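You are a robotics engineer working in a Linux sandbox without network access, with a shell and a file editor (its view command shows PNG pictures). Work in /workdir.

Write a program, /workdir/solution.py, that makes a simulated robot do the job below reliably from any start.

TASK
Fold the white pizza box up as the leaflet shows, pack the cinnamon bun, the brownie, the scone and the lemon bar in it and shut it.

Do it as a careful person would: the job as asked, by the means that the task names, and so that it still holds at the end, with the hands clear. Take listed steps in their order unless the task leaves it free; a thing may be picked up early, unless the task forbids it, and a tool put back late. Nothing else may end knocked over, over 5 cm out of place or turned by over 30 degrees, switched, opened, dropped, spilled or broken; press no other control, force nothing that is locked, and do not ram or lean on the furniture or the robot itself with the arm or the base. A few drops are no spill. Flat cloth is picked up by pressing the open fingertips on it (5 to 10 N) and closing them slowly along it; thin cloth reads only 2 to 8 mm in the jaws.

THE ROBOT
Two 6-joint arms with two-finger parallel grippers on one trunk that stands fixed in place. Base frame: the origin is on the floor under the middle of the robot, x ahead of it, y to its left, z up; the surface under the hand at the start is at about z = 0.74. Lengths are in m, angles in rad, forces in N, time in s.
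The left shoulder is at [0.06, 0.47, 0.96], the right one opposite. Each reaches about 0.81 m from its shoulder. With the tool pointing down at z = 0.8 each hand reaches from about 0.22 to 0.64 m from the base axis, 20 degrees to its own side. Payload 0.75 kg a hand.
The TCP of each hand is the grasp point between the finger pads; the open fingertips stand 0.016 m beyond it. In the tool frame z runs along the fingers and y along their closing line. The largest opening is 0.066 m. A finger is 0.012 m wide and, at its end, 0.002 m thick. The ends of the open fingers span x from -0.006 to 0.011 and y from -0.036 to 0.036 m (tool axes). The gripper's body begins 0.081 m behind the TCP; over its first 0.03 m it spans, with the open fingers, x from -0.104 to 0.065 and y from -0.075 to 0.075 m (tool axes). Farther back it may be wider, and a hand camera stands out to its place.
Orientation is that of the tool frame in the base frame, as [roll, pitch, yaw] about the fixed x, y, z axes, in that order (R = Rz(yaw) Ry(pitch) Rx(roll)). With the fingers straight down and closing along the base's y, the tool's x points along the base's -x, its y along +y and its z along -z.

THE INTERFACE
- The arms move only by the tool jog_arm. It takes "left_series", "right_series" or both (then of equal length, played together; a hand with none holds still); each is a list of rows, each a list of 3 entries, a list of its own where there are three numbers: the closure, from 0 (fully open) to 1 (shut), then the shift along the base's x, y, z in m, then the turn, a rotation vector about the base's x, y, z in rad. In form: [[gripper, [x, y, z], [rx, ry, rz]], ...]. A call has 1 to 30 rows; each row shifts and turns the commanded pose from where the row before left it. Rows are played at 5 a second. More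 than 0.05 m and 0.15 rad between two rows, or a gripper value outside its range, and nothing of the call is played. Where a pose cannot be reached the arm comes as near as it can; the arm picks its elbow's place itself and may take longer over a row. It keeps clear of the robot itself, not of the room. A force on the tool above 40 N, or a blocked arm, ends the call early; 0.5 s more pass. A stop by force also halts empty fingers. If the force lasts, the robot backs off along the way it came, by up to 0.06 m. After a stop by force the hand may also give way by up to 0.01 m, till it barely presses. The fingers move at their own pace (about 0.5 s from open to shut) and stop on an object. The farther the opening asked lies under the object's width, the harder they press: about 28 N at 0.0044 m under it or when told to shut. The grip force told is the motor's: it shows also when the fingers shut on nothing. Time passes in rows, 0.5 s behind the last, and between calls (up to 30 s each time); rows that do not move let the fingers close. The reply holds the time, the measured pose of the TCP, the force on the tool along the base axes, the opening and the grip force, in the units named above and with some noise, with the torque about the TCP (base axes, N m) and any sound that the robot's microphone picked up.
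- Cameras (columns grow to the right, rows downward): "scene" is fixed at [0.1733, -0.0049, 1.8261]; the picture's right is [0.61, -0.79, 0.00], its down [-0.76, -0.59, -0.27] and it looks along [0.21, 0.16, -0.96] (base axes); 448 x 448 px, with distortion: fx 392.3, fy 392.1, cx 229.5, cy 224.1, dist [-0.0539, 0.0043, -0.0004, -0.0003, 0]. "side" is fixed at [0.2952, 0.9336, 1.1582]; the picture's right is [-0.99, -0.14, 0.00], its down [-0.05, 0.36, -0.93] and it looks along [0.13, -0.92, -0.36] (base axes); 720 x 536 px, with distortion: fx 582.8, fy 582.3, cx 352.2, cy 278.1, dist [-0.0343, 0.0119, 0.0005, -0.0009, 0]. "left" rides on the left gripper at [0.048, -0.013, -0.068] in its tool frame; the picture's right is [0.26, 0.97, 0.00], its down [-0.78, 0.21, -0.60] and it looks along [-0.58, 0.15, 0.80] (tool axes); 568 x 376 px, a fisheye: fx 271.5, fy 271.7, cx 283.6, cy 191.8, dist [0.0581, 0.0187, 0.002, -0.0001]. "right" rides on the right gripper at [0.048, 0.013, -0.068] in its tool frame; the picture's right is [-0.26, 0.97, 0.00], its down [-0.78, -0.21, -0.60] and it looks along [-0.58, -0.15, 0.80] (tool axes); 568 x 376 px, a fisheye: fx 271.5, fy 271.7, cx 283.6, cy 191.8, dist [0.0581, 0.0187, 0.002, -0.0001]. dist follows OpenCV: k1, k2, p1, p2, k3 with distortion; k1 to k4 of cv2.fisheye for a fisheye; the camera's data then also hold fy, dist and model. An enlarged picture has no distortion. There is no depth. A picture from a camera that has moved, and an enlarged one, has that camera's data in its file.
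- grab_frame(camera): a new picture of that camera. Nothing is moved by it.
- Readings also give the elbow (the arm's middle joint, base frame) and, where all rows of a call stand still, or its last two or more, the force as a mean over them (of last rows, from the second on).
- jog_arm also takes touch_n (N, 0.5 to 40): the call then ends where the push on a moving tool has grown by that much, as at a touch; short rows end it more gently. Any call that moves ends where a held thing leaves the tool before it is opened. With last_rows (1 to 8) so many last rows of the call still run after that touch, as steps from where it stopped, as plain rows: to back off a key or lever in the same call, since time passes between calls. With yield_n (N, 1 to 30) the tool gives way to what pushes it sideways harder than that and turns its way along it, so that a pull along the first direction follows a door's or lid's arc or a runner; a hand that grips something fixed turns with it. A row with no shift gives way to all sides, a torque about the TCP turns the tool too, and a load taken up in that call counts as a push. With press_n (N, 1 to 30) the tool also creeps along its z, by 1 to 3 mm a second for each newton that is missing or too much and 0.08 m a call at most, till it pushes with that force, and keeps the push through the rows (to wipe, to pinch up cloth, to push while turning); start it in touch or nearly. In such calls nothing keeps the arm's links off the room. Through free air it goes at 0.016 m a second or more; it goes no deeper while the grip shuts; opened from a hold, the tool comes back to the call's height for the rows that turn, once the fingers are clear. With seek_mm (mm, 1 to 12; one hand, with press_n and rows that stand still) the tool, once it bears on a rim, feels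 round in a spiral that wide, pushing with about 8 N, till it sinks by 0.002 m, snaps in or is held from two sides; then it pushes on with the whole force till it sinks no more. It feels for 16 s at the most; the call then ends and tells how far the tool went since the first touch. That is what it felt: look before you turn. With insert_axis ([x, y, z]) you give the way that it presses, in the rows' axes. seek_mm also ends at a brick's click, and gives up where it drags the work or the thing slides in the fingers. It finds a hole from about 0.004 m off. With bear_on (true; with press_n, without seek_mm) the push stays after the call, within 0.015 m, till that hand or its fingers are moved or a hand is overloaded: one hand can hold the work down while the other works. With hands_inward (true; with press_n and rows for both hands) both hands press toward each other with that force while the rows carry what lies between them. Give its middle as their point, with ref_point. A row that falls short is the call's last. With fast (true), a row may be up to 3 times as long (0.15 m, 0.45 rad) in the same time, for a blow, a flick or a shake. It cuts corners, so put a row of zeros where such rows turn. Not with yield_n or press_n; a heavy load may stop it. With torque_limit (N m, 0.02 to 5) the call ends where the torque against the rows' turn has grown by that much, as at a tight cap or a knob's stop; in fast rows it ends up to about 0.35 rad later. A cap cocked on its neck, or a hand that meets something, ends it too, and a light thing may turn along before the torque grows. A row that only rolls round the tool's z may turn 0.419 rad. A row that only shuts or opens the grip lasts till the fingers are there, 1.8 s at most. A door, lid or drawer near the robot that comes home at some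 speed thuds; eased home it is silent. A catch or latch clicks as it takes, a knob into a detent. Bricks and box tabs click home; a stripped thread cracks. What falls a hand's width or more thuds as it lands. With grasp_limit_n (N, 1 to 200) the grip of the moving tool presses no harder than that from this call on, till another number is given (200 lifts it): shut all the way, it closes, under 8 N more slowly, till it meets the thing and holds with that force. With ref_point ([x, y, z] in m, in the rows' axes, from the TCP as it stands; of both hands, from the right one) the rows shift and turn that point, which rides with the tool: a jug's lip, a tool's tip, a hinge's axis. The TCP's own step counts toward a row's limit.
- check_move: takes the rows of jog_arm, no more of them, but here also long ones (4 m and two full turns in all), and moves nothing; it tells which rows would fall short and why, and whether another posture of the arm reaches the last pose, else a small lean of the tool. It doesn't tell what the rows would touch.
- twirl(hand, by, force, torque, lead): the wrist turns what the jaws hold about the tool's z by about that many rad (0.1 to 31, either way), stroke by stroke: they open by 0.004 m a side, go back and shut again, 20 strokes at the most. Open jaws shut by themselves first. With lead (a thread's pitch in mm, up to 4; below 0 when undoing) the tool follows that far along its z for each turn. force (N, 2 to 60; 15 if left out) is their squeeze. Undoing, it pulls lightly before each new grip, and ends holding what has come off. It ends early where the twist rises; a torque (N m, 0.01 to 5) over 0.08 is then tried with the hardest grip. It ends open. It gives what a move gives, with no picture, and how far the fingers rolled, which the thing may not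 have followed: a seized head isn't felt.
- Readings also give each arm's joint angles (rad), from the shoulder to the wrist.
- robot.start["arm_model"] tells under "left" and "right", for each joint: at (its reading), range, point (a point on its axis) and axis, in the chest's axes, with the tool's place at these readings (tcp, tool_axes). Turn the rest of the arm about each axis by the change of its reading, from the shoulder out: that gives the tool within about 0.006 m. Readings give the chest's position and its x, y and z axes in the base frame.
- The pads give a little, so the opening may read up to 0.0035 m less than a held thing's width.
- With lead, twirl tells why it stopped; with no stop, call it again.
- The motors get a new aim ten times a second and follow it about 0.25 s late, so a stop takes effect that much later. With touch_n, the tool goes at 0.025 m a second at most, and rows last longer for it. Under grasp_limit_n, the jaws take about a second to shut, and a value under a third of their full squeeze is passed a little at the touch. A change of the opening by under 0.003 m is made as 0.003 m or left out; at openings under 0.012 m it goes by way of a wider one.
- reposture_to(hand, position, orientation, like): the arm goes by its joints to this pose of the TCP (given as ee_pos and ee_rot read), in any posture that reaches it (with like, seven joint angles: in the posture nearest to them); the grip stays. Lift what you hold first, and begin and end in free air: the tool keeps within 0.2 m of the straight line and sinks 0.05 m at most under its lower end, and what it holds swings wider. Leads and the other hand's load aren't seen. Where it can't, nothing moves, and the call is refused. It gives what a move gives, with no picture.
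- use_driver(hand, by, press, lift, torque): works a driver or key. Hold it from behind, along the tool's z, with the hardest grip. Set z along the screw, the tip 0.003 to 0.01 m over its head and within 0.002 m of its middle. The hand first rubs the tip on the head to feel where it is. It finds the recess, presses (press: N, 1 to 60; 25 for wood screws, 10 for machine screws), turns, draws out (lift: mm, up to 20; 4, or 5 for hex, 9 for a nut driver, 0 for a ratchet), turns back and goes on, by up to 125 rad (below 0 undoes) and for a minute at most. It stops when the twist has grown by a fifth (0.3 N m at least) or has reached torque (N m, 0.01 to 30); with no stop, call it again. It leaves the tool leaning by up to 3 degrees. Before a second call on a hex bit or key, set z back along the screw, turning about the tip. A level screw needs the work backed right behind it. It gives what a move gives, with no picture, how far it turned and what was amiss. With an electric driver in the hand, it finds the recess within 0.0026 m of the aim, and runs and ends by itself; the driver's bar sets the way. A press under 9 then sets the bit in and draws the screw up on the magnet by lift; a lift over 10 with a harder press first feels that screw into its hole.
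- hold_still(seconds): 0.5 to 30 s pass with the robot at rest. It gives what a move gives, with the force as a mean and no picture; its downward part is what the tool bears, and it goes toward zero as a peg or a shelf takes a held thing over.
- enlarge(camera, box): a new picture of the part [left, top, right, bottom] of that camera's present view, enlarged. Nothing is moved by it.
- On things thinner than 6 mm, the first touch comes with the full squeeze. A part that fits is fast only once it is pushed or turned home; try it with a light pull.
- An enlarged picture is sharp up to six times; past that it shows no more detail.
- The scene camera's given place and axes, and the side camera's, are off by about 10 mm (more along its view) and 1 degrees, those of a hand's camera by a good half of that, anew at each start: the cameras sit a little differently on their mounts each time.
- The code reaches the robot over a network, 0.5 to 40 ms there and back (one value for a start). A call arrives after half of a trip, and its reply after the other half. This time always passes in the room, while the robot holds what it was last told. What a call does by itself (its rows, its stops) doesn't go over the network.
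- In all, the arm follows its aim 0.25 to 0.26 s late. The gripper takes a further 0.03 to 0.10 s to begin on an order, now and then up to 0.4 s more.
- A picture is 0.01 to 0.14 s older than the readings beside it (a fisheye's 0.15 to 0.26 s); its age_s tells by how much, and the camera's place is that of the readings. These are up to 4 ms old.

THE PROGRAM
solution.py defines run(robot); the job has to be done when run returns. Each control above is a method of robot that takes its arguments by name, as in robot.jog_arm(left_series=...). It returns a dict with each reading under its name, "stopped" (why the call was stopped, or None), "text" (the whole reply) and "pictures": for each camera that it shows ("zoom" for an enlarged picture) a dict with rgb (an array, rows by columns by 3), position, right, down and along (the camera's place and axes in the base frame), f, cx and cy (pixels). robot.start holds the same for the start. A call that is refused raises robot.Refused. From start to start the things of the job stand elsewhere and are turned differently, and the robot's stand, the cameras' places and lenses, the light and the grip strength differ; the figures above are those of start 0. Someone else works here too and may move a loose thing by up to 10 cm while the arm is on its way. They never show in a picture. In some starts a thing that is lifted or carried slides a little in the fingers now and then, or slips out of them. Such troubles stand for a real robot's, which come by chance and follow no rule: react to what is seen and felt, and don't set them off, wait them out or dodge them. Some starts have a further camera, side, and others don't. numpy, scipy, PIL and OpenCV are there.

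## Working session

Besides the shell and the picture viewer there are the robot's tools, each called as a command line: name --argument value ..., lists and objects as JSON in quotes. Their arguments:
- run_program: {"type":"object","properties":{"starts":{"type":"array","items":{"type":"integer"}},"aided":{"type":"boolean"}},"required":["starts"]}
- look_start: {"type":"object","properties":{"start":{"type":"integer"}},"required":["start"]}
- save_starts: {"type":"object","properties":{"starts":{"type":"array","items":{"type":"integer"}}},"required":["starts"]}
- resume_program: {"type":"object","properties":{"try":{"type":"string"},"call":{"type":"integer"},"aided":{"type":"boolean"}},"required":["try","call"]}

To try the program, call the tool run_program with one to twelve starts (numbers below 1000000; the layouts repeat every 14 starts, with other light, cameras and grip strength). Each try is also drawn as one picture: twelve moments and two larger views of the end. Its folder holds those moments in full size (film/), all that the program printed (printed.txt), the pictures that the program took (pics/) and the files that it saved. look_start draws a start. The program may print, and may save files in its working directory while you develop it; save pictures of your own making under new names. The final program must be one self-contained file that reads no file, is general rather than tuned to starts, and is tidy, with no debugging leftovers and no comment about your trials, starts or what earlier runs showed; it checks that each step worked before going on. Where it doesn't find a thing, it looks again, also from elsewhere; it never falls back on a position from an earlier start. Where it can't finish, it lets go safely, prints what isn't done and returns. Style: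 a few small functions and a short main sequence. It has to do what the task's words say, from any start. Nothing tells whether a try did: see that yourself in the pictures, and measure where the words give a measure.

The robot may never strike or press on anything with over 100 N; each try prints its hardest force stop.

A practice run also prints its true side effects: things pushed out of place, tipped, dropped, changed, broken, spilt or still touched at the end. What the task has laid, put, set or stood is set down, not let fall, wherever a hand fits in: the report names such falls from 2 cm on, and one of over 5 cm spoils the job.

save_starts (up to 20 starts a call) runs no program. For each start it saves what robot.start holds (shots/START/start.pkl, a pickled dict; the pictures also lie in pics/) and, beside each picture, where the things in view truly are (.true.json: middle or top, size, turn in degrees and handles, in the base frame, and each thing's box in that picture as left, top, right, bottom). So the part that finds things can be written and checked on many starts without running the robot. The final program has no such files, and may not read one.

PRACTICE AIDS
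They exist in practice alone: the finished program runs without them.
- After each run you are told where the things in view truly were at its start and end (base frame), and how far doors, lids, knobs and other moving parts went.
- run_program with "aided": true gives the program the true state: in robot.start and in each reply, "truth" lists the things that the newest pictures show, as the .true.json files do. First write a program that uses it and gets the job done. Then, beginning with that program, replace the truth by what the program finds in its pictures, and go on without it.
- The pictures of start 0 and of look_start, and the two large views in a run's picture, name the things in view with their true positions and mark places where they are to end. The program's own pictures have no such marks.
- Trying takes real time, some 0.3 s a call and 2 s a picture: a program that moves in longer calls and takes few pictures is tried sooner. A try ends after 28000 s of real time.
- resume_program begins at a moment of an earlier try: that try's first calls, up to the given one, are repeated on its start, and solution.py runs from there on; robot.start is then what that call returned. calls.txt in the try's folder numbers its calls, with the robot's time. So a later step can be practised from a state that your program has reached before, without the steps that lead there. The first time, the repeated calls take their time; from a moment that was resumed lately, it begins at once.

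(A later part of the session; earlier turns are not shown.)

View /workdir/runs/100_start190/film.png

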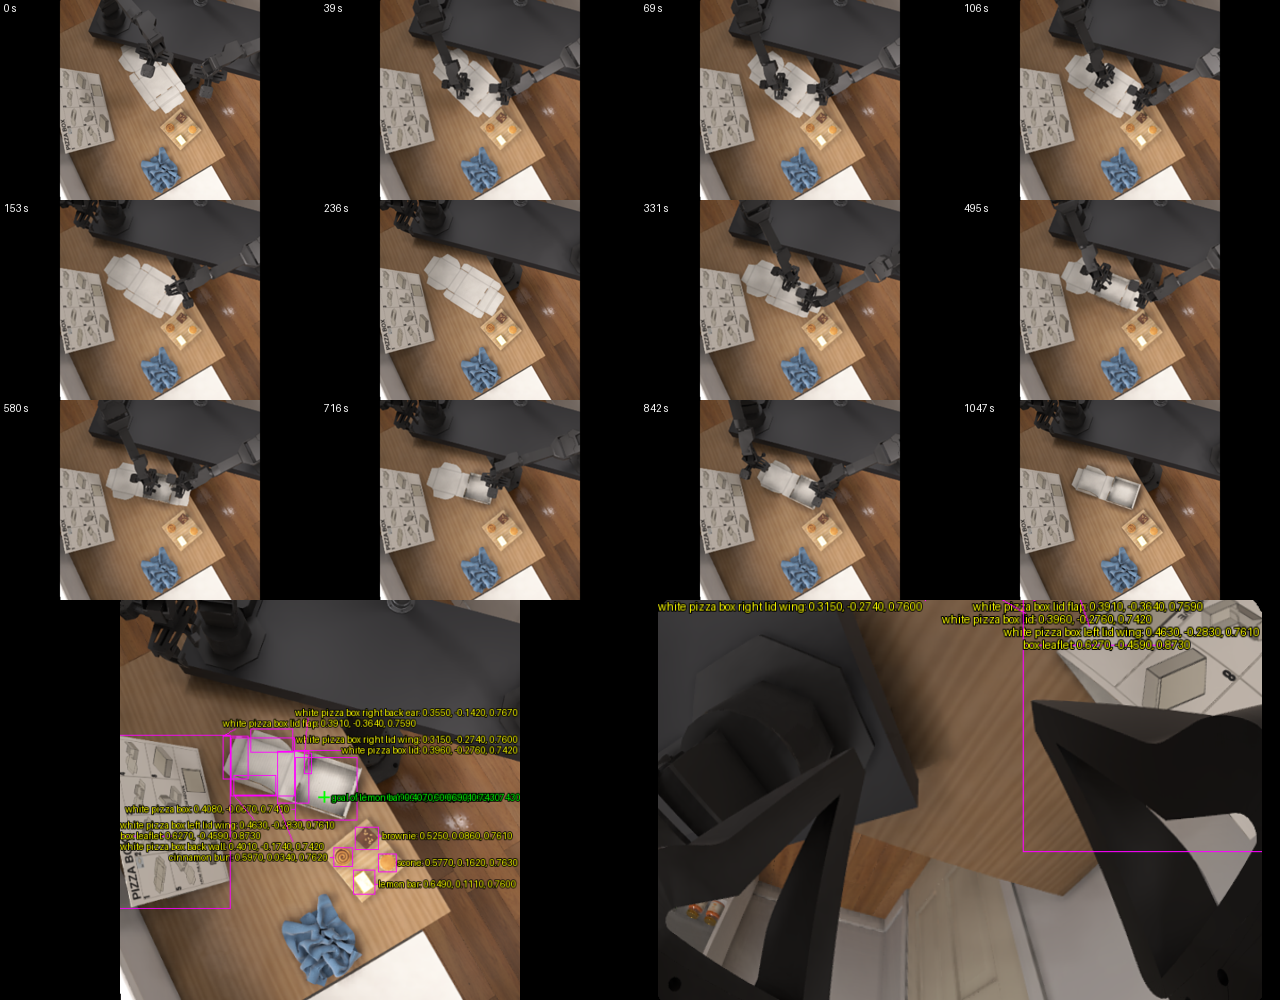

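```bash
cd /workdir && cat src/f_steps.py
```

```text
# ---------------------------------------------------------------- moving the box

@dataclass
class Place:
    """The box's pose that suits the arms best, the bounds within which they still reach, the limit of the left arm's
    stretch, a point of the box that needs the table under it, and the outline that box and hands need free."""
    best: tuple
    low: tuple
    high: tuple
    stretch: float
    foot: tuple
    outline: list

    def drawback(self, bot, poses):
        def least(image, points):
            across, along = np.reshape(points, (-1, 2)).T
            spots = np.stack([x + across * cos(yaw) - along * sin(yaw), y + across * sin(yaw) + along * cos(yaw)], -1)
            return sample(image, (spots - plan.corner[:2]) / plan.step).min(1)

        plan, room, footing = bot.map
        x, y, yaw = poses.T[..., None]
        starts, runs, _ = edges_of(np.array(self.outline, float))
        excess = np.c_[np.maximum(self.low - poses, poses - self.high) * (1, 1, 3),
                       x - y - 4 * np.minimum(yaw, 0) - self.stretch,
                       -least(room, starts + np.linspace(0, 1, 12)[:, None, None] * runs) / 2,
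                       -least(footing, self.foot) / 2]
        return np.sum(((poses - self.best) / (15, 35, 8)) ** 2, 1) + np.sum((np.maximum(excess, 0) / 3) ** 2, 1)

    def goal(self, bot):
        poses = np.mgrid[tuple(map(slice, self.low, np.add(self.high, 1), (4, 4, 1.0)))].reshape(3, -1).T
        return poses[self.drawback(bot, poses).argmin()]

    def holds_box(self, bot):
        goal = self.goal(bot)
        now, best = self.drawback(bot, np.array([bot.box.pose, goal]))
        return now < best + 3 or norm((bot.box.pose - goal) * (1, 1, 2)) < 6


FLAT_LID = [(120, -268), (62, -345), (-120, -345)]
FLAT_PLACE = Place((404, -132, 0), (400, -144, -4), (428, -80, 6), 556, (0, 45),
                   [(-150, 140), (-78, 196), (78, 196), (130, 140), (148, -20), *FLAT_LID])
OPEN_PLACE = replace(FLAT_PLACE, low=(372, -144, -8))
FRONT_PLACE = Place((400, -75, 0), (376, -103, -6), (416, -35, 2), 482, (0, 105),
                    [(-130, 150), (-60, 222), (20, 222), (78, 196), (125, 135), *FLAT_LID])
LID_PLACE = Place((397, -70, -5), (369, -102, -13), (409, -30, 0), 530, (0, 80),
                  [(-90, 110), (90, 110), (150, -275), (95, -450), (-70, -450)])
WING_PLACE = replace(LID_PLACE, best=(405, -70, -2), low=(393, -86, -8), high=(417, -30, 2),
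                     outline=[(-90, 110), (90, 110), (150, -230), *FLAT_LID])
PACKING_PLACE = Place((390, 20, 0), (366, -36, -8), (410, 40, 6), 430, (-25, 40),
                      [(-88, 100), (88, 100), (100, -300), (-100, -300)])
SHUTTING_PLACE = replace(PACKING_PLACE, low=(366, -100, -12), stretch=520, foot=(-25, 90))


def boxes_towards(box, goal, stretches=5):
    return [box.altered(box.pose + share * (goal - box.pose)) for share in np.linspace(0, 1, stretches + 1)]


def on_floor(box, height=CARD, force=(0, 0, 0)):
    """The right fingertips on the middle of the tray's floor."""
    return aim(box, (0, -16, height), leaning(0, 15), 46, force=force)


def against_friction(start, end):
    """The way between two aims, with the pull added that sliding along it takes."""
    travel = end.point - start.point
    pull = 5 * travel / max(norm(travel), 6)
    return [replace(goal, force=goal.force + pull) for goal in (start, end)] + [end]


def feel(bot, **presses):
    """Press down, and correct the arms' height by where the fingertips come to rest."""
    for _ in range(5):
        bot.go(60, **presses)
        errors = [bot.arms[hand].lag()[2] for hand in presses]
        for hand, error in zip(presses, errors):
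            bot.arms[hand].errors[8] -= error
        if np.abs(errors).max() < 1:
            return


def slide(bot, goal):
    """Press on the card and push it over the table, a stretch at a time. Only two hands can turn it."""
    def presses(box, height, force=0):
        def press(along, tilt, newtons):
            return aim(box, (0, 50, height) + twist @ Y * along, twist @ leaning(0, tilt), 46, force=-newtons * Z)

        firmer = np.interp(norm((box.world(150 * Y) - bot.left.shoulder)[:2]), (440, 560), (0.8, 1.3))
        return {'right': press(-66, 15, force), **({'left': press(100, -lean, firmer * force)} if lean else {})}

    twist = yawed(max(0, -15 - bot.box.pose[2]))
    for lean in (25, 31, 37, 0):
        most = 25 if lean else 0
        end = np.r_[goal[:2], np.clip(goal[2], *(bot.box.pose[2] + [-most, most]))]
        boxes = boxes_towards(bot.box, end, 1 + int(norm((end - bot.box.pose) * (1, 1, 3)) / 35))
        if not lean or bot.left.reaches(*[presses(box, CARD)['left'] for box in boxes]):
            break
    bot.swing(**presses(bot.box, 90))
    if bot.look() > 8:
        return
    bot.go(**presses(bot.box, 15))
    for box in boxes[1:]:
        starts, ends = presses(bot.box, CARD, 10), presses(box, CARD, 10)
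        feel(bot, **starts)
        bot.box = box
        bot.go(60, **{hand: against_friction(starts[hand], ends[hand]) for hand in ends})
    bot.rise(*ends, height=90)
    bot.look(slack=30)


def slide_to(bot, place, times=3):
    """A slide falls a little short, so each further one aims beyond the goal by what is still missing."""
    beyond, most = np.zeros(3), np.array([10, 10, 5])
    for _ in range(times):
        if not place.holds_box(bot):
            goal = place.goal(bot)
            slide(bot, goal + beyond)
            beyond = np.clip(beyond + goal - bot.box.pose, -most, most)


def poke(arm, point, force=0, along=None):
    """The shut fingers at a point, leaning towards their shoulder; or the open ones, abreast, to push along a line."""
    lean = np.interp(norm((point - arm.shoulder)[:2]), (520, 720), (15, 37))
    if along is None:
        return Aim(point + Z, yawed(bearing(point - arm.shoulder) - 90) @ leaning(0, lean, Y), force=-force * Z)
    return Aim(point + 2 * Z, yawed(bearing(along) - 90) @ leaning(0, lean, -X), FULL_OPENING, force=-force * Z)


def board_pushing(bot, shift, gap):
    """The fingertips' way along the table that pushes the board by the middle of an edge."""
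    along = unit(shift)
    edge = bot.board.world([0, 0, 0]) - along * BOARD_HALF / np.abs(along @ bot.board.axes()).max()
    return np.linspace(edge - gap * along, edge + shift, 2 + int((gap + norm(shift)) / 20))


def push_board(bot, arm, way, along=None):
    """Skim over the table in short stretches, and step back before each to feel its height again."""
    def at(point, height, force=0):
        return {arm.name: poke(arm, point + height * Z, force, along)}

    bot.swing(**at(way[0], 90))
    bot.go(**at(way[0], 15))
    for start, end in zip(way, way[2:]):
        bot.go(60, **at(start, 4))
        feel(bot, **at(start, 0, 8))
        bot.go(40, **at(start, 0))
        bot.go(40, **at(end, 0))
        if arm.lag()[2] > 5:
            raise Failed('the fingers have slipped onto the board')
    bot.go(60, **at(way[-2], 10))
    bot.rise(arm.name)


def make_room(bot):
    """If the board lies where the box's front has to be folded, push it away from the blank for the time being."""
    def in_the_way():
        return np.abs(bot.board.local(Frame(FRONT_PLACE.low).world([120, 135, 0]))[:2]).max() < 45

    if in_the_way():
        sides = np.r_[bot.board.axes().T[:2], -bot.board.axes().T[:2]]
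        away = sides[np.argmax(sides[:, :2] @ (bot.board.pose - bot.box.pose)[:2])]
        bot.board_home = bot.board_home or bot.board
        push_board(bot, bot.right, board_pushing(bot, 130 * away, 55), away)
        survey(bot)
    return not in_the_way()


# ---------------------------------------------------------------- the tray

def about_hinge(angle, radius, inward=0, onward=0):
    """How far out and up a point on a raised panel lies, and a force towards its hinge and onward round it."""
    return ((radius * cos(angle) + CARD / 2 * sin(angle), radius * sin(angle)),
            (-inward * cos(angle) - onward * sin(angle), onward * cos(angle) - inward * sin(angle)))


def beside(box, side, opening, at, axes, force=(0, 0)):
    """The outer fingertip so far out from a side wall's hinge and so far up."""
    point = side * (76.6 + at[0]), -10 - 10 * side, at[1]
    return aim(box, point, axes, opening, side, (side * force[0], 0, force[1]))


def holding_floor(box, side, height, force=(0, 0, 0)):
    """The left fingertips on the floor, clear of the side wall that is being folded."""
    point = (22, 45, height) if side == NEAR else (-17, 30, height)
    return aim(box, point, leaning(0, -40), 47 - 3 * side, force=force)


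def start_near_side(bot):
    """Push a finger pad against the flat wall's edge and lift it by friction, till a crease stays."""
    def tip(at, force=(0, 0)):
        return beside(bot.box, NEAR, FULL_OPENING, at, leaning(7, 0), force)

    def hold(height, force=(0, 0, 0)):
        return holding_floor(bot.box, NEAR, height, force)

    bot.swing(left=hold(80), right=tip((60, 80)))
    for _ in range(3):
        bot.confirm()
        bot.go(70, left=[hold(CARD + 3), hold(CARD, -19 * Z)], right=[tip((57, 12)), tip((57, 6))])
        bot.go(70, right=tip((56, 0), (0, -1)))
        for down in (2, 0, -2):
            bot.go(30, left=hold(CARD, (-5, 0, -19)), right=tip((51, 0), (-12, -down)))
            if bot.right.lag()[0] > -4:
                break
        lifting = [tip(*about_hinge(angle, 50, 12, 5)) for angle in (6, 14, 22, 28, 36)]
        bot.go(25, right=[tip((51, 0), (-12, 0)), *lifting])
        slipped = norm(bot.right.lag()) > 14
        bot.go(60, left=hold(CARD, -19 * Z), right=[tip(at) for at in ((46, 28), (62, 26))])
        if not slipped:
            return


def start_far_side(bot):
    """Hold the flat wall down and tilt the blank up by the near wall, till a crease stays."""
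    def hold(height, force=(0, 0, 0)):
        return bot.aim((106, -15, height), leaning(0, 12, Y), 40, force=force)

    def wall(tilt, opening, height=26, lift=0):
        rotation = turn(np.radians(tilt) * Y)
        point = 76.6 * X + rotation @ [-153.2 - height * cos(bot.angle('near side')), 46, height]
        return bot.aim(point, rotation @ leaning(0, -46), opening, force=lift * Z)

    bot.swing(left=wall(0, 40, 80), right=hold(80))
    bot.confirm()
    bot.go(120, left=wall(0, 40), right=[hold(10), hold(CARD, -14 * Z)])
    bot.go(grip=12, left=[wall(0, 0)] * 3)
    bot.go(70, carrying=True, left=[wall(tilt, 0, lift=2) for tilt in (8, 16, 24, 34)])
    bot.wait(4)
    bot.go(70, left=[wall(24, 0), wall(15, 0)])
    bot.rise('right')
    bot.go(60, left=[wall(8, 0), wall(1, 0)] + [wall(1, 36)] * 2 + [wall(0, 36, 80)])
    bot.swing(left=holding_floor(bot.box, FAR, 80), right=beside(bot.box, FAR, 50, (62, 80), leaning(-7, 12)))


def fold_side(bot, side):
    """The left hand holds the floor. A right fingertip gets under the side wall and lays it well over."""
    name = named('side', side)

    def tip(opening, at, force=(0, 0)):
        return beside(bot.box, side, opening, at, leaning(5, 10) if side == NEAR else leaning(-7, 12), force)

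    def hold(height, force=(0, 0, 0)):
        return holding_floor(bot.box, side, height, force)

    slide_to(bot, FLAT_PLACE if side == NEAR else OPEN_PLACE)
    if bot.angle(name) > 30:
        bot.swing(left=hold(80), right=tip(50, (62, 80)))
    else:
        (start_near_side if side == NEAR else start_far_side)(bot)
        bot.box.angle[name] = 13
    bot.look()
    bot.go(80, left=[hold(CARD + 3), hold(CARD, -19 * Z)], right=[tip(50, (62, 12)), tip(50, (60, 2))])
    under = [tip(50, (48, 2), (-7, 0)), tip(50, (42, 12), (-8, 1)), tip(45, (34, 22), (-8, 1)),
             tip(40, (23, 30), (-8, 1))]
    over = ((75, 35), (90, 30), (105, 30), (120, 30), (135, 25), (155 + 3 * side, 20))
    bot.go(40, left=hold(CARD, (3 * side, 0, -19)),
           right=under + [tip(opening, *about_hinge(angle, 38, 0, 6)) for angle, opening in over])
    bot.wait(7)
    back = ((130, 38, 25), (110, 38, 25), (90, 40, 45), (75, 42, 50))
    bot.go(80, left=hold(CARD, -15 * Z),
           right=[tip(opening, *about_hinge(angle, radius)) for angle, radius, opening in back] + [tip(50, (12, 70))])
    bot.rise(*HANDS)
    bot.step_aside(*HANDS)
    ears = {named('ear', side, end): (-45, 5) for end in (FRONT, BACK)}
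    bot.look({name: (0, 110), **ears}, 30, **{name: 88})
    return bot.angle(name) > 72


def at_ear(box, side, end, lean, inward, along, height, opening, finger, force=(0, 0)):
    """A fingertip so far inward of a side wall and so far beyond its end."""
    point = side * (76.6 - inward), end * (78.2 + along), height
    return aim(box, point, leaning(*lean), opening, finger * side, (-side * force[0], end * force[1], 0))


def over_ear(box, side, end):
    return at_ear(box, side, end, (-3 * side, -28 if end == FRONT else 8), -37, 45, 80, 55, 1)


def bend_ear(bot, hand, side, end):
    """Push the ear in and then pinch it towards its side wall."""
    def go(speed, lean, *way):
        bot.go(speed, **{hand: [at_ear(bot.box, side, end, lean, *at) for at in way]})

    outside, clear = ((-3 * side, -28), (0, -28)) if end == FRONT else ((-3 * side, 8), (0, 5))
    pushing, pinching = ((0, -30), (0, -30)) if end == FRONT else (outside, clear)
    if bot.angle(named('ear', side, end)) < 45:
        go(80, outside, (-37, 45, 20, 55, 1), (-24, 45, 9, 40, 1))
        go(40, pushing, *[(46 * sin(angle) - 2, 46 * cos(angle) + 7 * sin(angle), 9, 25, 1,
                           (3 * cos(angle), -3 * sin(angle))) for angle in range(0, 101, 20)])
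        bot.wait(4)
        go(100, clear, (46, 25, 12, 25, 1), (40, 40, 68, 25, 1))
    go(100, clear, (38, 58, 68, 64, -1), (38, 50, 16, 64, -1))
    go(50, pinching, (40, 20, 16, 64, -1), (40, 0, 16, 64, -1, (0, -3)), (38, -18, 16, 58, -1, (0, -3)),
       (33, -30, 16, 45, -1, (0, -2)), (22, -36, 16, 23, -1))
    bot.wait(6)
    go(80, pinching, (38, -20, 16, 60, -1), (40, 10, 20, 62, -1), (40, 20, 68, 62, -1))


def fold_ear(bot, side, end):
    """One hand holds the floor while the other bends the ear in."""
    def hold(height, force=(0, 0, 0)):
        if end == FRONT:
            return on_floor(bot.box, height, force)
        return bot.aim((0, 40, height), leaning(0, -40), 55, force=force)

    name, wall = named('ear', side, end), named('side', side)
    hand, holder = HANDS if end == FRONT else HANDS[::-1]
    slide_to(bot, FRONT_PLACE if end == FRONT else OPEN_PLACE)
    bot.swing(**{holder: hold(80), hand: over_ear(bot.box, side, end)})
    bot.confirm()
    bot.go(**{holder: [hold(12), hold(CARD, -18 * Z)]})
    bend_ear(bot, hand, side, end)
    bot.rise(*HANDS)
    bot.step_aside(*HANDS)
    bot.look({name: (-45, 120), wall: (60, 110)}, **{name: 88})
    return bot.angle(name) > 80


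def start_front(bot):
    """Hold the flat front down and tilt the tray up by the near wall, till a crease stays."""
    def hold(height, force=(0, 0, 0)):
        return bot.aim((0, 112, height), leaning(0, -32), 50, force=force)

    def wall(tilt, opening, height=26, lift=0):
        point = (-76.6 - height * cos(bot.angle('near side')), 81.6 - 106 * cos(tilt) + height * sin(tilt),
                 106 * sin(tilt) + height * cos(tilt))
        return bot.aim(point, leaning(6, 12 - tilt / 3), opening, force=lift * Z)

    bot.swing(left=hold(80), right=wall(0, 40, 80))
    bot.confirm()
    bot.go(150, left=[hold(10), hold(CARD, -14 * Z)], right=wall(0, 40))
    bot.go(grip=12, right=[wall(0, 0)] * 2)
    bot.go(60, carrying=True, right=[wall(tilt, 0, lift=2) for tilt in (8, 16, 24, 34)])
    bot.wait(4)
    bot.go(60, right=[wall(24, 0), wall(15, 0)])
    bot.rise('left')
    bot.go(60, right=[wall(8, 0), wall(1, 0), wall(1, 30), wall(0, 30, 75)])
    bot.look({'front': (0, 30)}, front=13)


def raise_front(bot):
    """The right hand holds the floor. A left fingertip gets under the front and stands it up."""
    def tip(at, force=(0, 0), opening=55):
        return bot.aim((-20, 81.6 + at[0], at[1]), leaning(0, -25, Y), opening, 1, (0, *force))

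    slide_to(bot, FRONT_PLACE)
    if bot.angle('front') < 8:
        start_front(bot)
    bot.swing(left=tip((124, 80)), right=on_floor(bot.box, 75))
    bot.confirm()
    bot.go(150, left=[tip((124, 10)), tip((118, 3))], right=[on_floor(bot.box, 10), on_floor(bot.box, CARD, -18 * Z)])
    up = ((15, 92), (30, 92), (45, 90), (60, 86), (75, 78), (92, 68))
    bot.go(50, left=[tip((94, 4), (-2, 0))] + [tip(*about_hinge(angle, radius, 0, 3)) for angle, radius in up])
    bot.wait(5)
    back = ((70, 85), (50, 100), (42, 125))
    bot.go(80, left=[tip(*about_hinge(angle, radius)) for angle, radius in back] + [tip((118, 130), opening=20)])
    bot.rise('right', height=75)
    bot.look({'front': (0, 80)}, front=49)
    if bot.angle('front') <= 35:
        bot.step_aside(*HANDS)
        bot.look({'front': (0, 80)})
    return bot.angle('front') > 35


def over_front(box, y, z, lean, opening, force=(0, 0)):
    """The inner one of the left fingertips, which stand astride the front wall."""
    return aim(box, (-20, y, z), leaning(8, -lean, Y), opening, -1, (0, *force))


def roll_over(bot):
    """With the right hand on the floor, roll the wall's top and the inner wall over the ears."""
    def tip(*how):
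        return over_front(bot.box, *how)

    bot.swing(left=tip(175, 120, 27, 50), right=on_floor(bot.box, 75))
    bot.look({'front': (20, 95), 'rim': (0, 100), 'inner': (0, 100)})
    bot.go(150, right=[on_floor(bot.box, 75), on_floor(bot.box, 10), on_floor(bot.box, CARD, -18 * Z)])
    bot.go(left=[tip(175, 120, 27, 50), tip(165, 62, 27, 50)])
    bot.go(50, left=[tip(150, 62, 27, 50), tip(120, 80, 27, 50, (-1, 0)), tip(84, 92, 27, 50, (-2, 0)),
                     tip(62, 88, 25, 55, (-2, -2)), tip(46, 78, 24, 58, (-1, -4)), tip(36, 66, 22, 60, (0, -5))])
    bot.wait(5)
    for step in (tip(54, 77, 25, 50, (1, -3)), tip(54, 60, 25, 44, (0, -5)), tip(53, 45, 15, 37, (1, -7))):
        bot.go(30, left=step)
        bot.wait(1)
    away = ((-18, 25, 27), (-30, 62, 30), (-90, 100, 20))
    bot.go(80, right=[on_floor(bot.box)] + [bot.aim((0, y, z), leaning(0, lean), 46) for y, z, lean in away])
    bot.go(30, left=tip(58, 34, 8, 28, (1, -6)))
    bot.follow(front=88, rim=90, inner=55)


def lock_front(bot):
    """Squeeze the two walls together and push the tabs home. Tells how thick the wall has become."""
    def tip(*how):
        return over_front(bot.box, *how)

    for lean in (-7, -10, -13):
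        bot.go(30, left=tip(59, 12, lean, 28, (0, -3)))
        bot.go(30, grip=200, left=[tip(66, 10, lean, 10), tip(74, 10, lean, 0)])
        bot.wait(2)
        if bot.left.opening < 11:
            break
    bot.go(30, grip=9, left=[tip(78, 10, 0, 0)] * 2)
    bot.wait(2)
    bot.go(15, left=tip(78, 8, 0, 0, (0, -15)))
    bot.wait(2)
    thickness = bot.left.opening
    bot.go(60, left=[tip(78, 12, 0, 0)] + [tip(55, 12, 0, 46)] * 4 + [tip(55, 80, 5, 46)])
    return thickness


def roll_front(bot):
    roll_over(bot)
    thickness = lock_front(bot)
    bot.step_aside(*HANDS)
    walls = 'near side', 'far side'
    bot.look(dict.fromkeys(walls, (75, 100)), front=89, rim=80, inner=99, **dict.fromkeys(walls, 89))
    return 6 < thickness < 11


# ---------------------------------------------------------------- the lid

def on_front(box, opening=0, height=18, force=(0, 0, 0)):
    """The left fingertips on both faces of the finished front wall."""
    return aim(box, (-10, 78.5, height), leaning(12, 0, Y), opening, force=force)


def hold_front(bot):
    if bot.left.aim.opening > 0:
        bot.swing(left=on_front(bot.box, 36, 80))
        bot.confirm()
        bot.go(150, left=on_front(bot.box, 36))
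        bot.go(grip=200, left=[on_front(bot.box)] * 3)
        if not 6 < bot.left.opening < 12:
            raise Failed('the front wall is not in the fingers')


def tipping(bot, *angles):
    """The left hand's way that tips the tray over its front edge through these angles."""
    way = [on_front(bot.box.altered(tip=angle), force=-6 * Z) for angle in angles]
    bot.box.tip = angles[-1]
    return way


def drag_to(bot, place):
    """Move the box by its front wall."""
    hold_front(bot)
    if not place.holds_box(bot):
        goal = place.goal(bot)
        bot.go(left=tipping(bot, 0) + [on_front(box, 0, 19) for box in boxes_towards(bot.box, goal)])
        bot.box = bot.box.altered(goal)
        bot.go(left=tipping(bot, 0))
        bot.look()


def leave_at(bot, place):
    """Bring the box to the place, if it is not there, and take the left hand off it."""
    if bot.left.aim.opening == 0 or not place.holds_box(bot):
        drag_to(bot, place)
        bot.go(left=[on_front(bot.box, 30), on_front(bot.box, 30, 80)])
        bot.step_aside('left')
        bot.look({'back': (0, 70)})


def astride(box, panel, point, along, opening, flip=1):
    """Fingertips on both faces of a panel at this point of the blank, pointing along the blank."""
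    rotation, shift = box.frames()[panel]
    axes = box.axes() @ rotation @ tool_axes([*along, 0], flip * Z)
    return Aim(box.world(rotation @ [*point, CARD / 2] + shift), axes, opening)


def refold_back_ears(bot):
    """A back ear that has come open would block the back wall."""
    ears = {named('ear', side, BACK): side for side in (FAR, NEAR)}
    bot.look(dict.fromkeys(ears, (0, 120)))
    for name, side in ears.items():
        if bot.angle(name) < 70:
            drag_to(bot, LID_PLACE)
            bot.swing(right=over_ear(bot.box, side, BACK))
            bend_ear(bot, 'right', side, BACK)
            bot.rise('right')
            bot.step_aside('right')
            bot.look({name: (0, 120)}, **{name: 88})


def raise_back(bot):
    """Tip the tray to lift the lid off the table, get under the lid and swing it upright."""
    def tip(angle, radius=205, lean=45):
        return aim(bot.box.altered(tip=0), (0, -81.6 - radius * cos(angle), radius * sin(angle)), leaning(0, lean, Y))

    refold_back_ears(bot)
    drag_to(bot, LID_PLACE)
    bot.go(left=tipping(bot, 8, 16))
    bot.swing(right=tip(28, 300, 25))
    bot.go(grip=200, right=[tip(20, 290, 25), tip(6, 275), tip(6, 225), tip(7)])
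    bot.go(left=tipping(bot, 8, 0), right=[tip(14), tip(20)])
    bot.go(120, right=[tip(angle, lean=45 - angle / 6) for angle in (30, 40, 55, 70, 85, 96)])
    bot.wait(6)
    back = [tip(angle, lean=45 - angle / 6) for angle in (80, 65, 50, 35, 25)]
    bot.go(120, right=back + [tip(25, 280, 25), tip(40, 320, 15)])
    bot.step_aside('right')
    bot.look({'back': (0, 70)}, back=37)
    return bot.angle('back') > 24


def slant_lid(bot, slope):
    """Hold the tray tipped so that the lid slants up at an angle at which the right hand can take its edges."""
    drag_to(bot, LID_PLACE)
    bot.go(left=tipping(bot, np.clip(slope - bot.angle('back'), 5, 25)))
    bot.look({'back': (0, 70)})


def twist_wing(bot, side):
    """Take the wing by its faces and turn it in."""
    name = named('wing', side)

    def at(angle, opening, off=0):
        point = side * (90 + off * sin(30)), -243 - off * cos(30)
        return astride(bot.box.altered(**{name: angle}), name, point, (-side * sin(30), cos(30)), opening, -1)

    slant_lid(bot, 44 if side == FAR else 55)
    bot.swing(right=at(25, 62, 65).moved(20 * Z))
    bot.go(right=[at(25, 62, 65), at(20, 62)])
    bot.go(grip=200, right=[at(20, 0)] * 3)
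    bot.go(right=[at(angle, 0) for angle in (40, 55, 70, 85, 100, 112)])
    bot.wait(4)
    bot.go(right=[at(angle, 0) for angle in (95, 80, 62)] + [at(62, 30), at(62, 30, 80)])
    bot.step_aside('right')
    bot.look({name: (0, 100), 'back': (0, 70)}, **{name: 58})
    return bot.angle(name) > 42


def twist_flap(bot):
    """Take the flap by its faces and turn it in, while the lid comes down flat on the table."""
    def at(opening, y=-296, **angles):
        return astride(bot.box.altered(**angles), 'flap', (0, y), (0, 1), opening)

    slant_lid(bot, 46)
    bot.swing(right=at(60, -385, flap=15).moved(30 * Z))
    bot.go(right=[at(60, -360, flap=15), at(60, flap=15)])
    bot.go(grip=200, right=[at(0, flap=15)] * 3)
    for tip, back, flap in ((0.6, 0.8, 40), (0.3, 0.6, 65), (0, 0.3, 85), (0, -0.03, 100)):
        bot.go(left=tipping(bot, tip * bot.box.tip), right=at(0, back=back * bot.angle('back'), flap=flap))
    bot.wait(5)
    bot.go(right=[at(0, back=0, flap=85), at(50, back=0, flap=85), at(50, back=0, flap=85).moved(70 * Z)])
    bot.step_aside('right')
    bot.look({'flap': (0, 100), 'back': (0, 20)}, back=1, flap=55)
    return bot.angle('flap') > 40


def crease_wing(bot, side):
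    """With the lid flat on the table, lay the wing over and press it, so that it stays upright."""
    name, radius = named('wing', side), 28

    def at(out, height, lean, opening, finger=0, inward=0, down=0):
        point = side * (72.2 + out), -212, height
        return bot.aim(point, leaning(side * lean, 0, -X), opening, -side * finger, (-side * inward, 0, -down))

    def held(angle, *force):
        return at(radius * cos(angle), CARD / 2 + radius * sin(angle), angle - 90, 0, 0, *force)

    def pressed(angle, lean, opening, *force):
        out, height = about_hinge(angle, radius)[0]
        return at(out, height + CARD / 2 * (1 - cos(angle)), lean, opening, 1, *force)

    drag_to(bot, WING_PLACE)
    bot.swing(right=at(12, 95, 0, 60))
    bot.confirm()
    raised = 130 * sin(bot.angle('back')) * Z
    bot.go(right=at(12, 26, 0, 60).moved(raised))
    bot.go(grip=200, right=[at(4, 28, 0, 25).moved(raised)] + [held(90).moved(raised)] * 4)
    bot.go(right=[held(90, 0, 2), held(103, 0, 4), held(116, 0, 6), held(131, 0, 8), held(131, 2, 9)])
    bot.follow(back=0, **{name: 131})
    bot.wait(3)
    bot.go(30, 0.4, right=[pressed(133, 36, 12, 2, 9), pressed(136, 24, 18, 2, 9), pressed(140, 10, 26, 2, 9)])
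    bot.follow(**{name: 138})
    bot.go(30, right=[pressed(148, 4, 30, 2, 9), pressed(157, 0, 30, 2, 9)])
    bot.wait(6)
    bot.go(60, right=[pressed(135, 0, 32), pressed(105, 0, 35), at(15, 32, 0, 45, 1), at(18, 85, 0, 45, 1)])
    bot.step_aside('right')
    bot.look({name: (30, 115), 'back': (0, 20)}, **{name: 90})
    return bot.angle(name) > 83


def behind_lid(box, sweep, along=128, off=0, push=0):
    """The shut fingers on the lid's outside. The back wall takes the sweep's first 90 degrees, the lid the rest."""
    slope = sweep + box.tip
    lean = np.interp(slope, (30, 90, 180), (55, 45, 12))
    depth = CARD / 2 + off + 25 * np.tan(np.radians(max(0, 113 - lean - slope)))
    point = box.altered(back=min(sweep, 90), lid=max(0, sweep - 90)).on('lid', [0, -132.4 - along, -depth])
    return Aim(box.world(point), box.axes() @ leaning(0, lean + box.tip, Y), force=-push * Z)


def stand_lid(bot):
    """Swing the lid up again."""
    def at(*how):
        return behind_lid(bot.box, *how)

    drag_to(bot, LID_PLACE)
    bot.swing(right=at(0, 225, -110))
    bot.go(left=tipping(bot, 6, 12), right=at(0, 220, -20))
    bot.go(right=[at(0, 205, 8), at(0, 128, 8)])
    for tip, sweep in ((8, 10), (4, 20), (0, 30)):
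        bot.go(left=tipping(bot, tip), right=at(sweep))
    bot.go(120, right=[at(sweep) for sweep in (45, 60, 75, 90, 100, 112)])
    bot.wait(3)
    bot.go(120, right=[at(sweep) for sweep in (90, 75, 60, 45)] + [at(45, 128, 35), at(45, 200, 35)])
    bot.step_aside('right')
    bot.look({'back': (0, 70)}, back=38, lid=5)
    return bot.angle('back') > 20
```

```bash
cd /workdir && cat src/e_bot.py
```

```text
# ---------------------------------------------------------------- finding things and calibrating

SHOTS = {  # fingertips in the blank's frame, lean towards X and Y, direction of the closing line
    'left': [((60, 150, 100), 10, -15, -60), ((50, 260, 120), 15, -10, -30), ((0, 320, 140), 0, 0, 0),
             ((0, 190, 100), 0, -10, 0), ((-20, 120, 90), -10, -30, 0), ((-60, 250, 110), -10, -10, 35),
             ((-70, 140, 100), 12, 0, 90), ((-60, 130, 110), 0, -27, 90), ((-30, 110, 110), 0, -20, 140),
             ((0, 80, 100), 0, -40, 180)],
    'right': [((70, -20, 100), -7, 10, 0), ((0, 40, 110), 0, 15, 0), ((-70, -20, 100), 7, 0, 0),
              ((0, -150, 100), 0, 15, 0), ((20, -200, 110), 30, 0, -20), ((0, -150, 120), 0, 45, 0),
              ((-50, -40, 120), 0, 40, 90), ((-70, -220, 110), 0, 15, 90), ((-20, -230, 110), -25, 0, 130),
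              ((0, -260, 110), 0, 0, 170)]}


class Bot(Arms):
    """The arms, the scene camera and what is known of the box and of what stands around it."""

    def __init__(self, robot):
        super().__init__(robot)
        self.scene = View(robot.start['pictures']['scene'])
        self.box = Box([400, -50, 0])
        self.board = self.board_home = self.on_table = self.map = None

    def aim(self, *arguments, **more):
        return aim(self.box, *arguments, **more)

    def scene_view(self, centre=None, size=0):
        """A picture of the scene camera: all of it, or enlarged to about this size around a point."""
        if centre is None:
            picture = self.call('grab_frame', camera='scene')['pictures']['scene']
        else:
            limits = np.array(self.scene.rgb.shape[1::-1])
            half = np.minimum(size / 2 * self.scene.lens['f'] / norm(centre - self.scene.eye), limits / 2)
            middle = np.clip(self.scene.project(centre), half, limits - half)
            frame = np.r_[middle - half, middle + half].astype(int).tolist()
            picture = self.call('enlarge', camera='scene', box=frame)['pictures']['zoom']
        view = View(picture)
        view.eye, view.axes = self.scene.eye, self.scene.axes
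        for ball in self.left.housings() + self.right.housings():
            view.leave_out(*ball)
        return view

    def hand_view(self, hand):
        """A picture of a hand's camera, with its corrected place, and the place that was given."""
        self.wait(0.5)
        view, arm = View(self.call('grab_frame', camera=hand)['pictures'][hand]), self.arms[hand]
        given = arm.joints, view.eye, view.axes
        view.eye, view.axes = arm.camera(*given)
        return view, given

    def look(self, ranges={}, slack=20, **expected):
        """Measure the box anew, and the creases that have a range given. Tells how far it had moved."""
        before = self.box = self.box.altered(**expected)
        corners = before.world([before.on('flap', -329 * Y), before.on('inner', 190 * Y), 90 * Y, -90 * Y])
        middle, size = (corners.min(0) + corners.max(0)) / 2, norm(np.ptp(corners, axis=0)) / 2 + 170
        for search in (False, True):
            if search:
                self.box = search_box(self.scene_view(), before, 180, before.pose[2] + np.arange(-60, 61, 5))
            view = self.scene_view(middle + [*(self.box.pose - before.pose)[:2], 0], size + 110)
            plan = Plan(view, self.box.world([0, before.local(middle)[1], 0]), size, 1.2)
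            self.box = fit_box(plan, self.box, ranges, slack)
            if plan.mismatch(self.box) < (0.33 if search else 0.25):
                return norm((self.box.pose - before.pose) * (1, 1, 2))
        self.box = before
        raise Failed('the box does not look as it should')

    def follow(self, **expected):
        """A look in the middle of a step. Where the hands hide too much of the box, the last measure stands."""
        try:
            return self.look(**expected)
        except Failed:
            return 0

    def confirm(self):
        """A last look, with the hands about to touch the box."""
        if self.look() > 20:
            raise Failed('the box has been moved')

    def angle(self, crease):
        return self.box.angle[crease]


def find_blank(bot):
    """Clear the view, find the flat blank and correct the scene camera's height and tilt by it."""
    for hand, arm in bot.arms.items():
        bot.reposture(hand, arm.aside())
    bot.box = search_box(bot.scene_view(), Box([400, -50, 0]), 300, range(-180, 180, 5))
    middle = bot.box.world([0, -70, 0])
    view = bot.scene_view(middle, 620)
    bot.box = fit_box(Plan(view, middle, 310, 1.5), bot.box, {})
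    if not view.align(bot.box, (6, 3, 2)):
        return False
    bot.scene.eye, bot.scene.axes, bot.on_table = view.eye, view.axes, bot.box.world(BORDER)
    return True


def place_camera(view, box):
    """Correct a hand camera's place by the flat blank: roughly by its area, then by its border."""
    seen = fit_box(Plan(view, box.world([0, -70, 0]), 380, 4), box, {}, 70)
    spin = yawed(box.pose[2] - seen.pose[2])
    view.eye, view.axes = box.world([0, 0, 0]) + spin @ (view.eye - seen.world([0, 0, 0])), spin @ view.axes
    return view.align(box, (50, 25, 12, 6, 3, 2))


def fit_arms(bot, shots):
    """Fit the arms' errors, and the scene camera's place along the table, to the hand cameras' pictures."""
    spread = np.r_[25, 25, 0.02, np.tile(np.repeat([0.1, 0.1, 10, 0.02, 8, 0.015], 3), 2)]
    origin = bot.box.world([0, 0, 0])

    def misfit(scaled):
        values = scaled * spread
        bot.left.errors, bot.right.errors = values[3:].reshape(2, -1)
        spin, rows = turn(values[2] * Z), [scaled]
        for arm, given, view in shots:
            eye, axes = arm.camera(*given)
            twist = turn_vector(spin @ view.axes @ axes.T)
            shift = origin + spin @ (view.eye - origin) + [*values[:2], 0] - eye
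            rows += [shift + np.cross(twist, 90 * axes[:, 2]), 100 * twist]
        return np.concatenate(rows)

    best = np.zeros(len(spread))
    for _ in range(5):
        best = least_squares(misfit, best, loss='soft_l1', max_nfev=15).x
        residuals = norm(misfit(best)[len(spread):].reshape(-1, 6), axis=1)
        if residuals.max() < 1.5:
            break
        del shots[residuals.argmax()]
    x, y, spin = (best * spread)[:3]
    bot.scene.eye = origin + turn(spin * Z) @ (bot.scene.eye - origin) + [x, y, 0]
    bot.scene.axes = turn(spin * Z) @ bot.scene.axes
    bot.box.pose += [x, y, np.degrees(spin)]
    bot.on_table += [x, y, 0]
    if bot.board_home:
        bot.board_home.pose[:2] += x, y
    return residuals.max()


def calibrate(bot):
    """Look at the flat blank from many poses of each hand, to learn where the fingertips truly are."""
    bot.step_aside(*HANDS)
    bot.look()
    shots = []
    for hand, arm in bot.arms.items():
        for point, lean_x, lean_y, closing in SHOTS[hand]:
            goal = bot.aim(point, leaning(lean_x, lean_y, yawed(closing) @ X), FULL_OPENING)
            if arm.reaches(goal):
                bot.swing(**{hand: goal})
                view, given = bot.hand_view(hand)
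                if place_camera(view, bot.box):
                    shots.append((arm, given, view))
        bot.step_aside(hand)
        if sum(shot[0] is arm for shot in shots) < 5:
            return False
    return bot.look() < 2.5 and fit_arms(bot, shots) < 1.5


def find_pastries(bot, view):
    """The middle of the pastries. Look closely where the view seems to show one, till most of them are seen there."""
    for first in PASTRIES[2:] + PASTRIES[:2]:
        centre = find_pastry(view, first, [450, 50], 500, BOARD, 2.5)[1]
        close = bot.scene_view(centre, 440)
        found = [find_pastry(close, pastry, centre, 150, BOARD) for pastry in PASTRIES]
        feet = [foot for score, foot, _ in found if score > 0.6]
        if len(feet) >= 3:
            return np.mean(feet, 0)
    raise Failed('the pastries are not to be seen')


def distance_from(mask):
    """How far each pixel lies outside the mask; negative inside."""
    return cv2.distanceTransform(1 - mask, cv2.DIST_L2, 5) - cv2.distanceTransform(mask, cv2.DIST_L2, 5)


def survey(bot):
    """Map how far each spot is from the things on the table, and how far inside the area that they have lain on."""
    bot.step_aside(*HANDS)
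    bot.look()
    plan = Plan(bot.scene_view(), [450, 0, TABLE], 700, 4)
    bot.board = find_board(plan.view, find_pastries(bot, plan.view))
    board = bot.board.world(BOARD_HALF * SQUARE)
    bot.on_table = np.r_[bot.on_table, board]
    taken = ((plan.card > 0.3) | (plan.take(plan.view.warmth) < -0.9)) & (plan.points[..., 0] > 250)
    taken &= cv2.dilate(plan.draw(bot.box), patch(7)) == 0
    taken = cv2.morphologyEx(taken.astype('u1'), cv2.MORPH_OPEN, patch(5))
    cv2.fillConvexPoly(taken, plan.project(board).round().astype('i4'), 1)
    lain_on = plan.project(np.r_[bot.on_table, [[550, 0, TABLE]]])
    table = cv2.fillConvexPoly(np.zeros_like(taken), cv2.convexHull(lain_on.round().astype('i4')), 1)
    bot.map = plan, distance_from(taken) * plan.step, -distance_from(table) * plan.step
```

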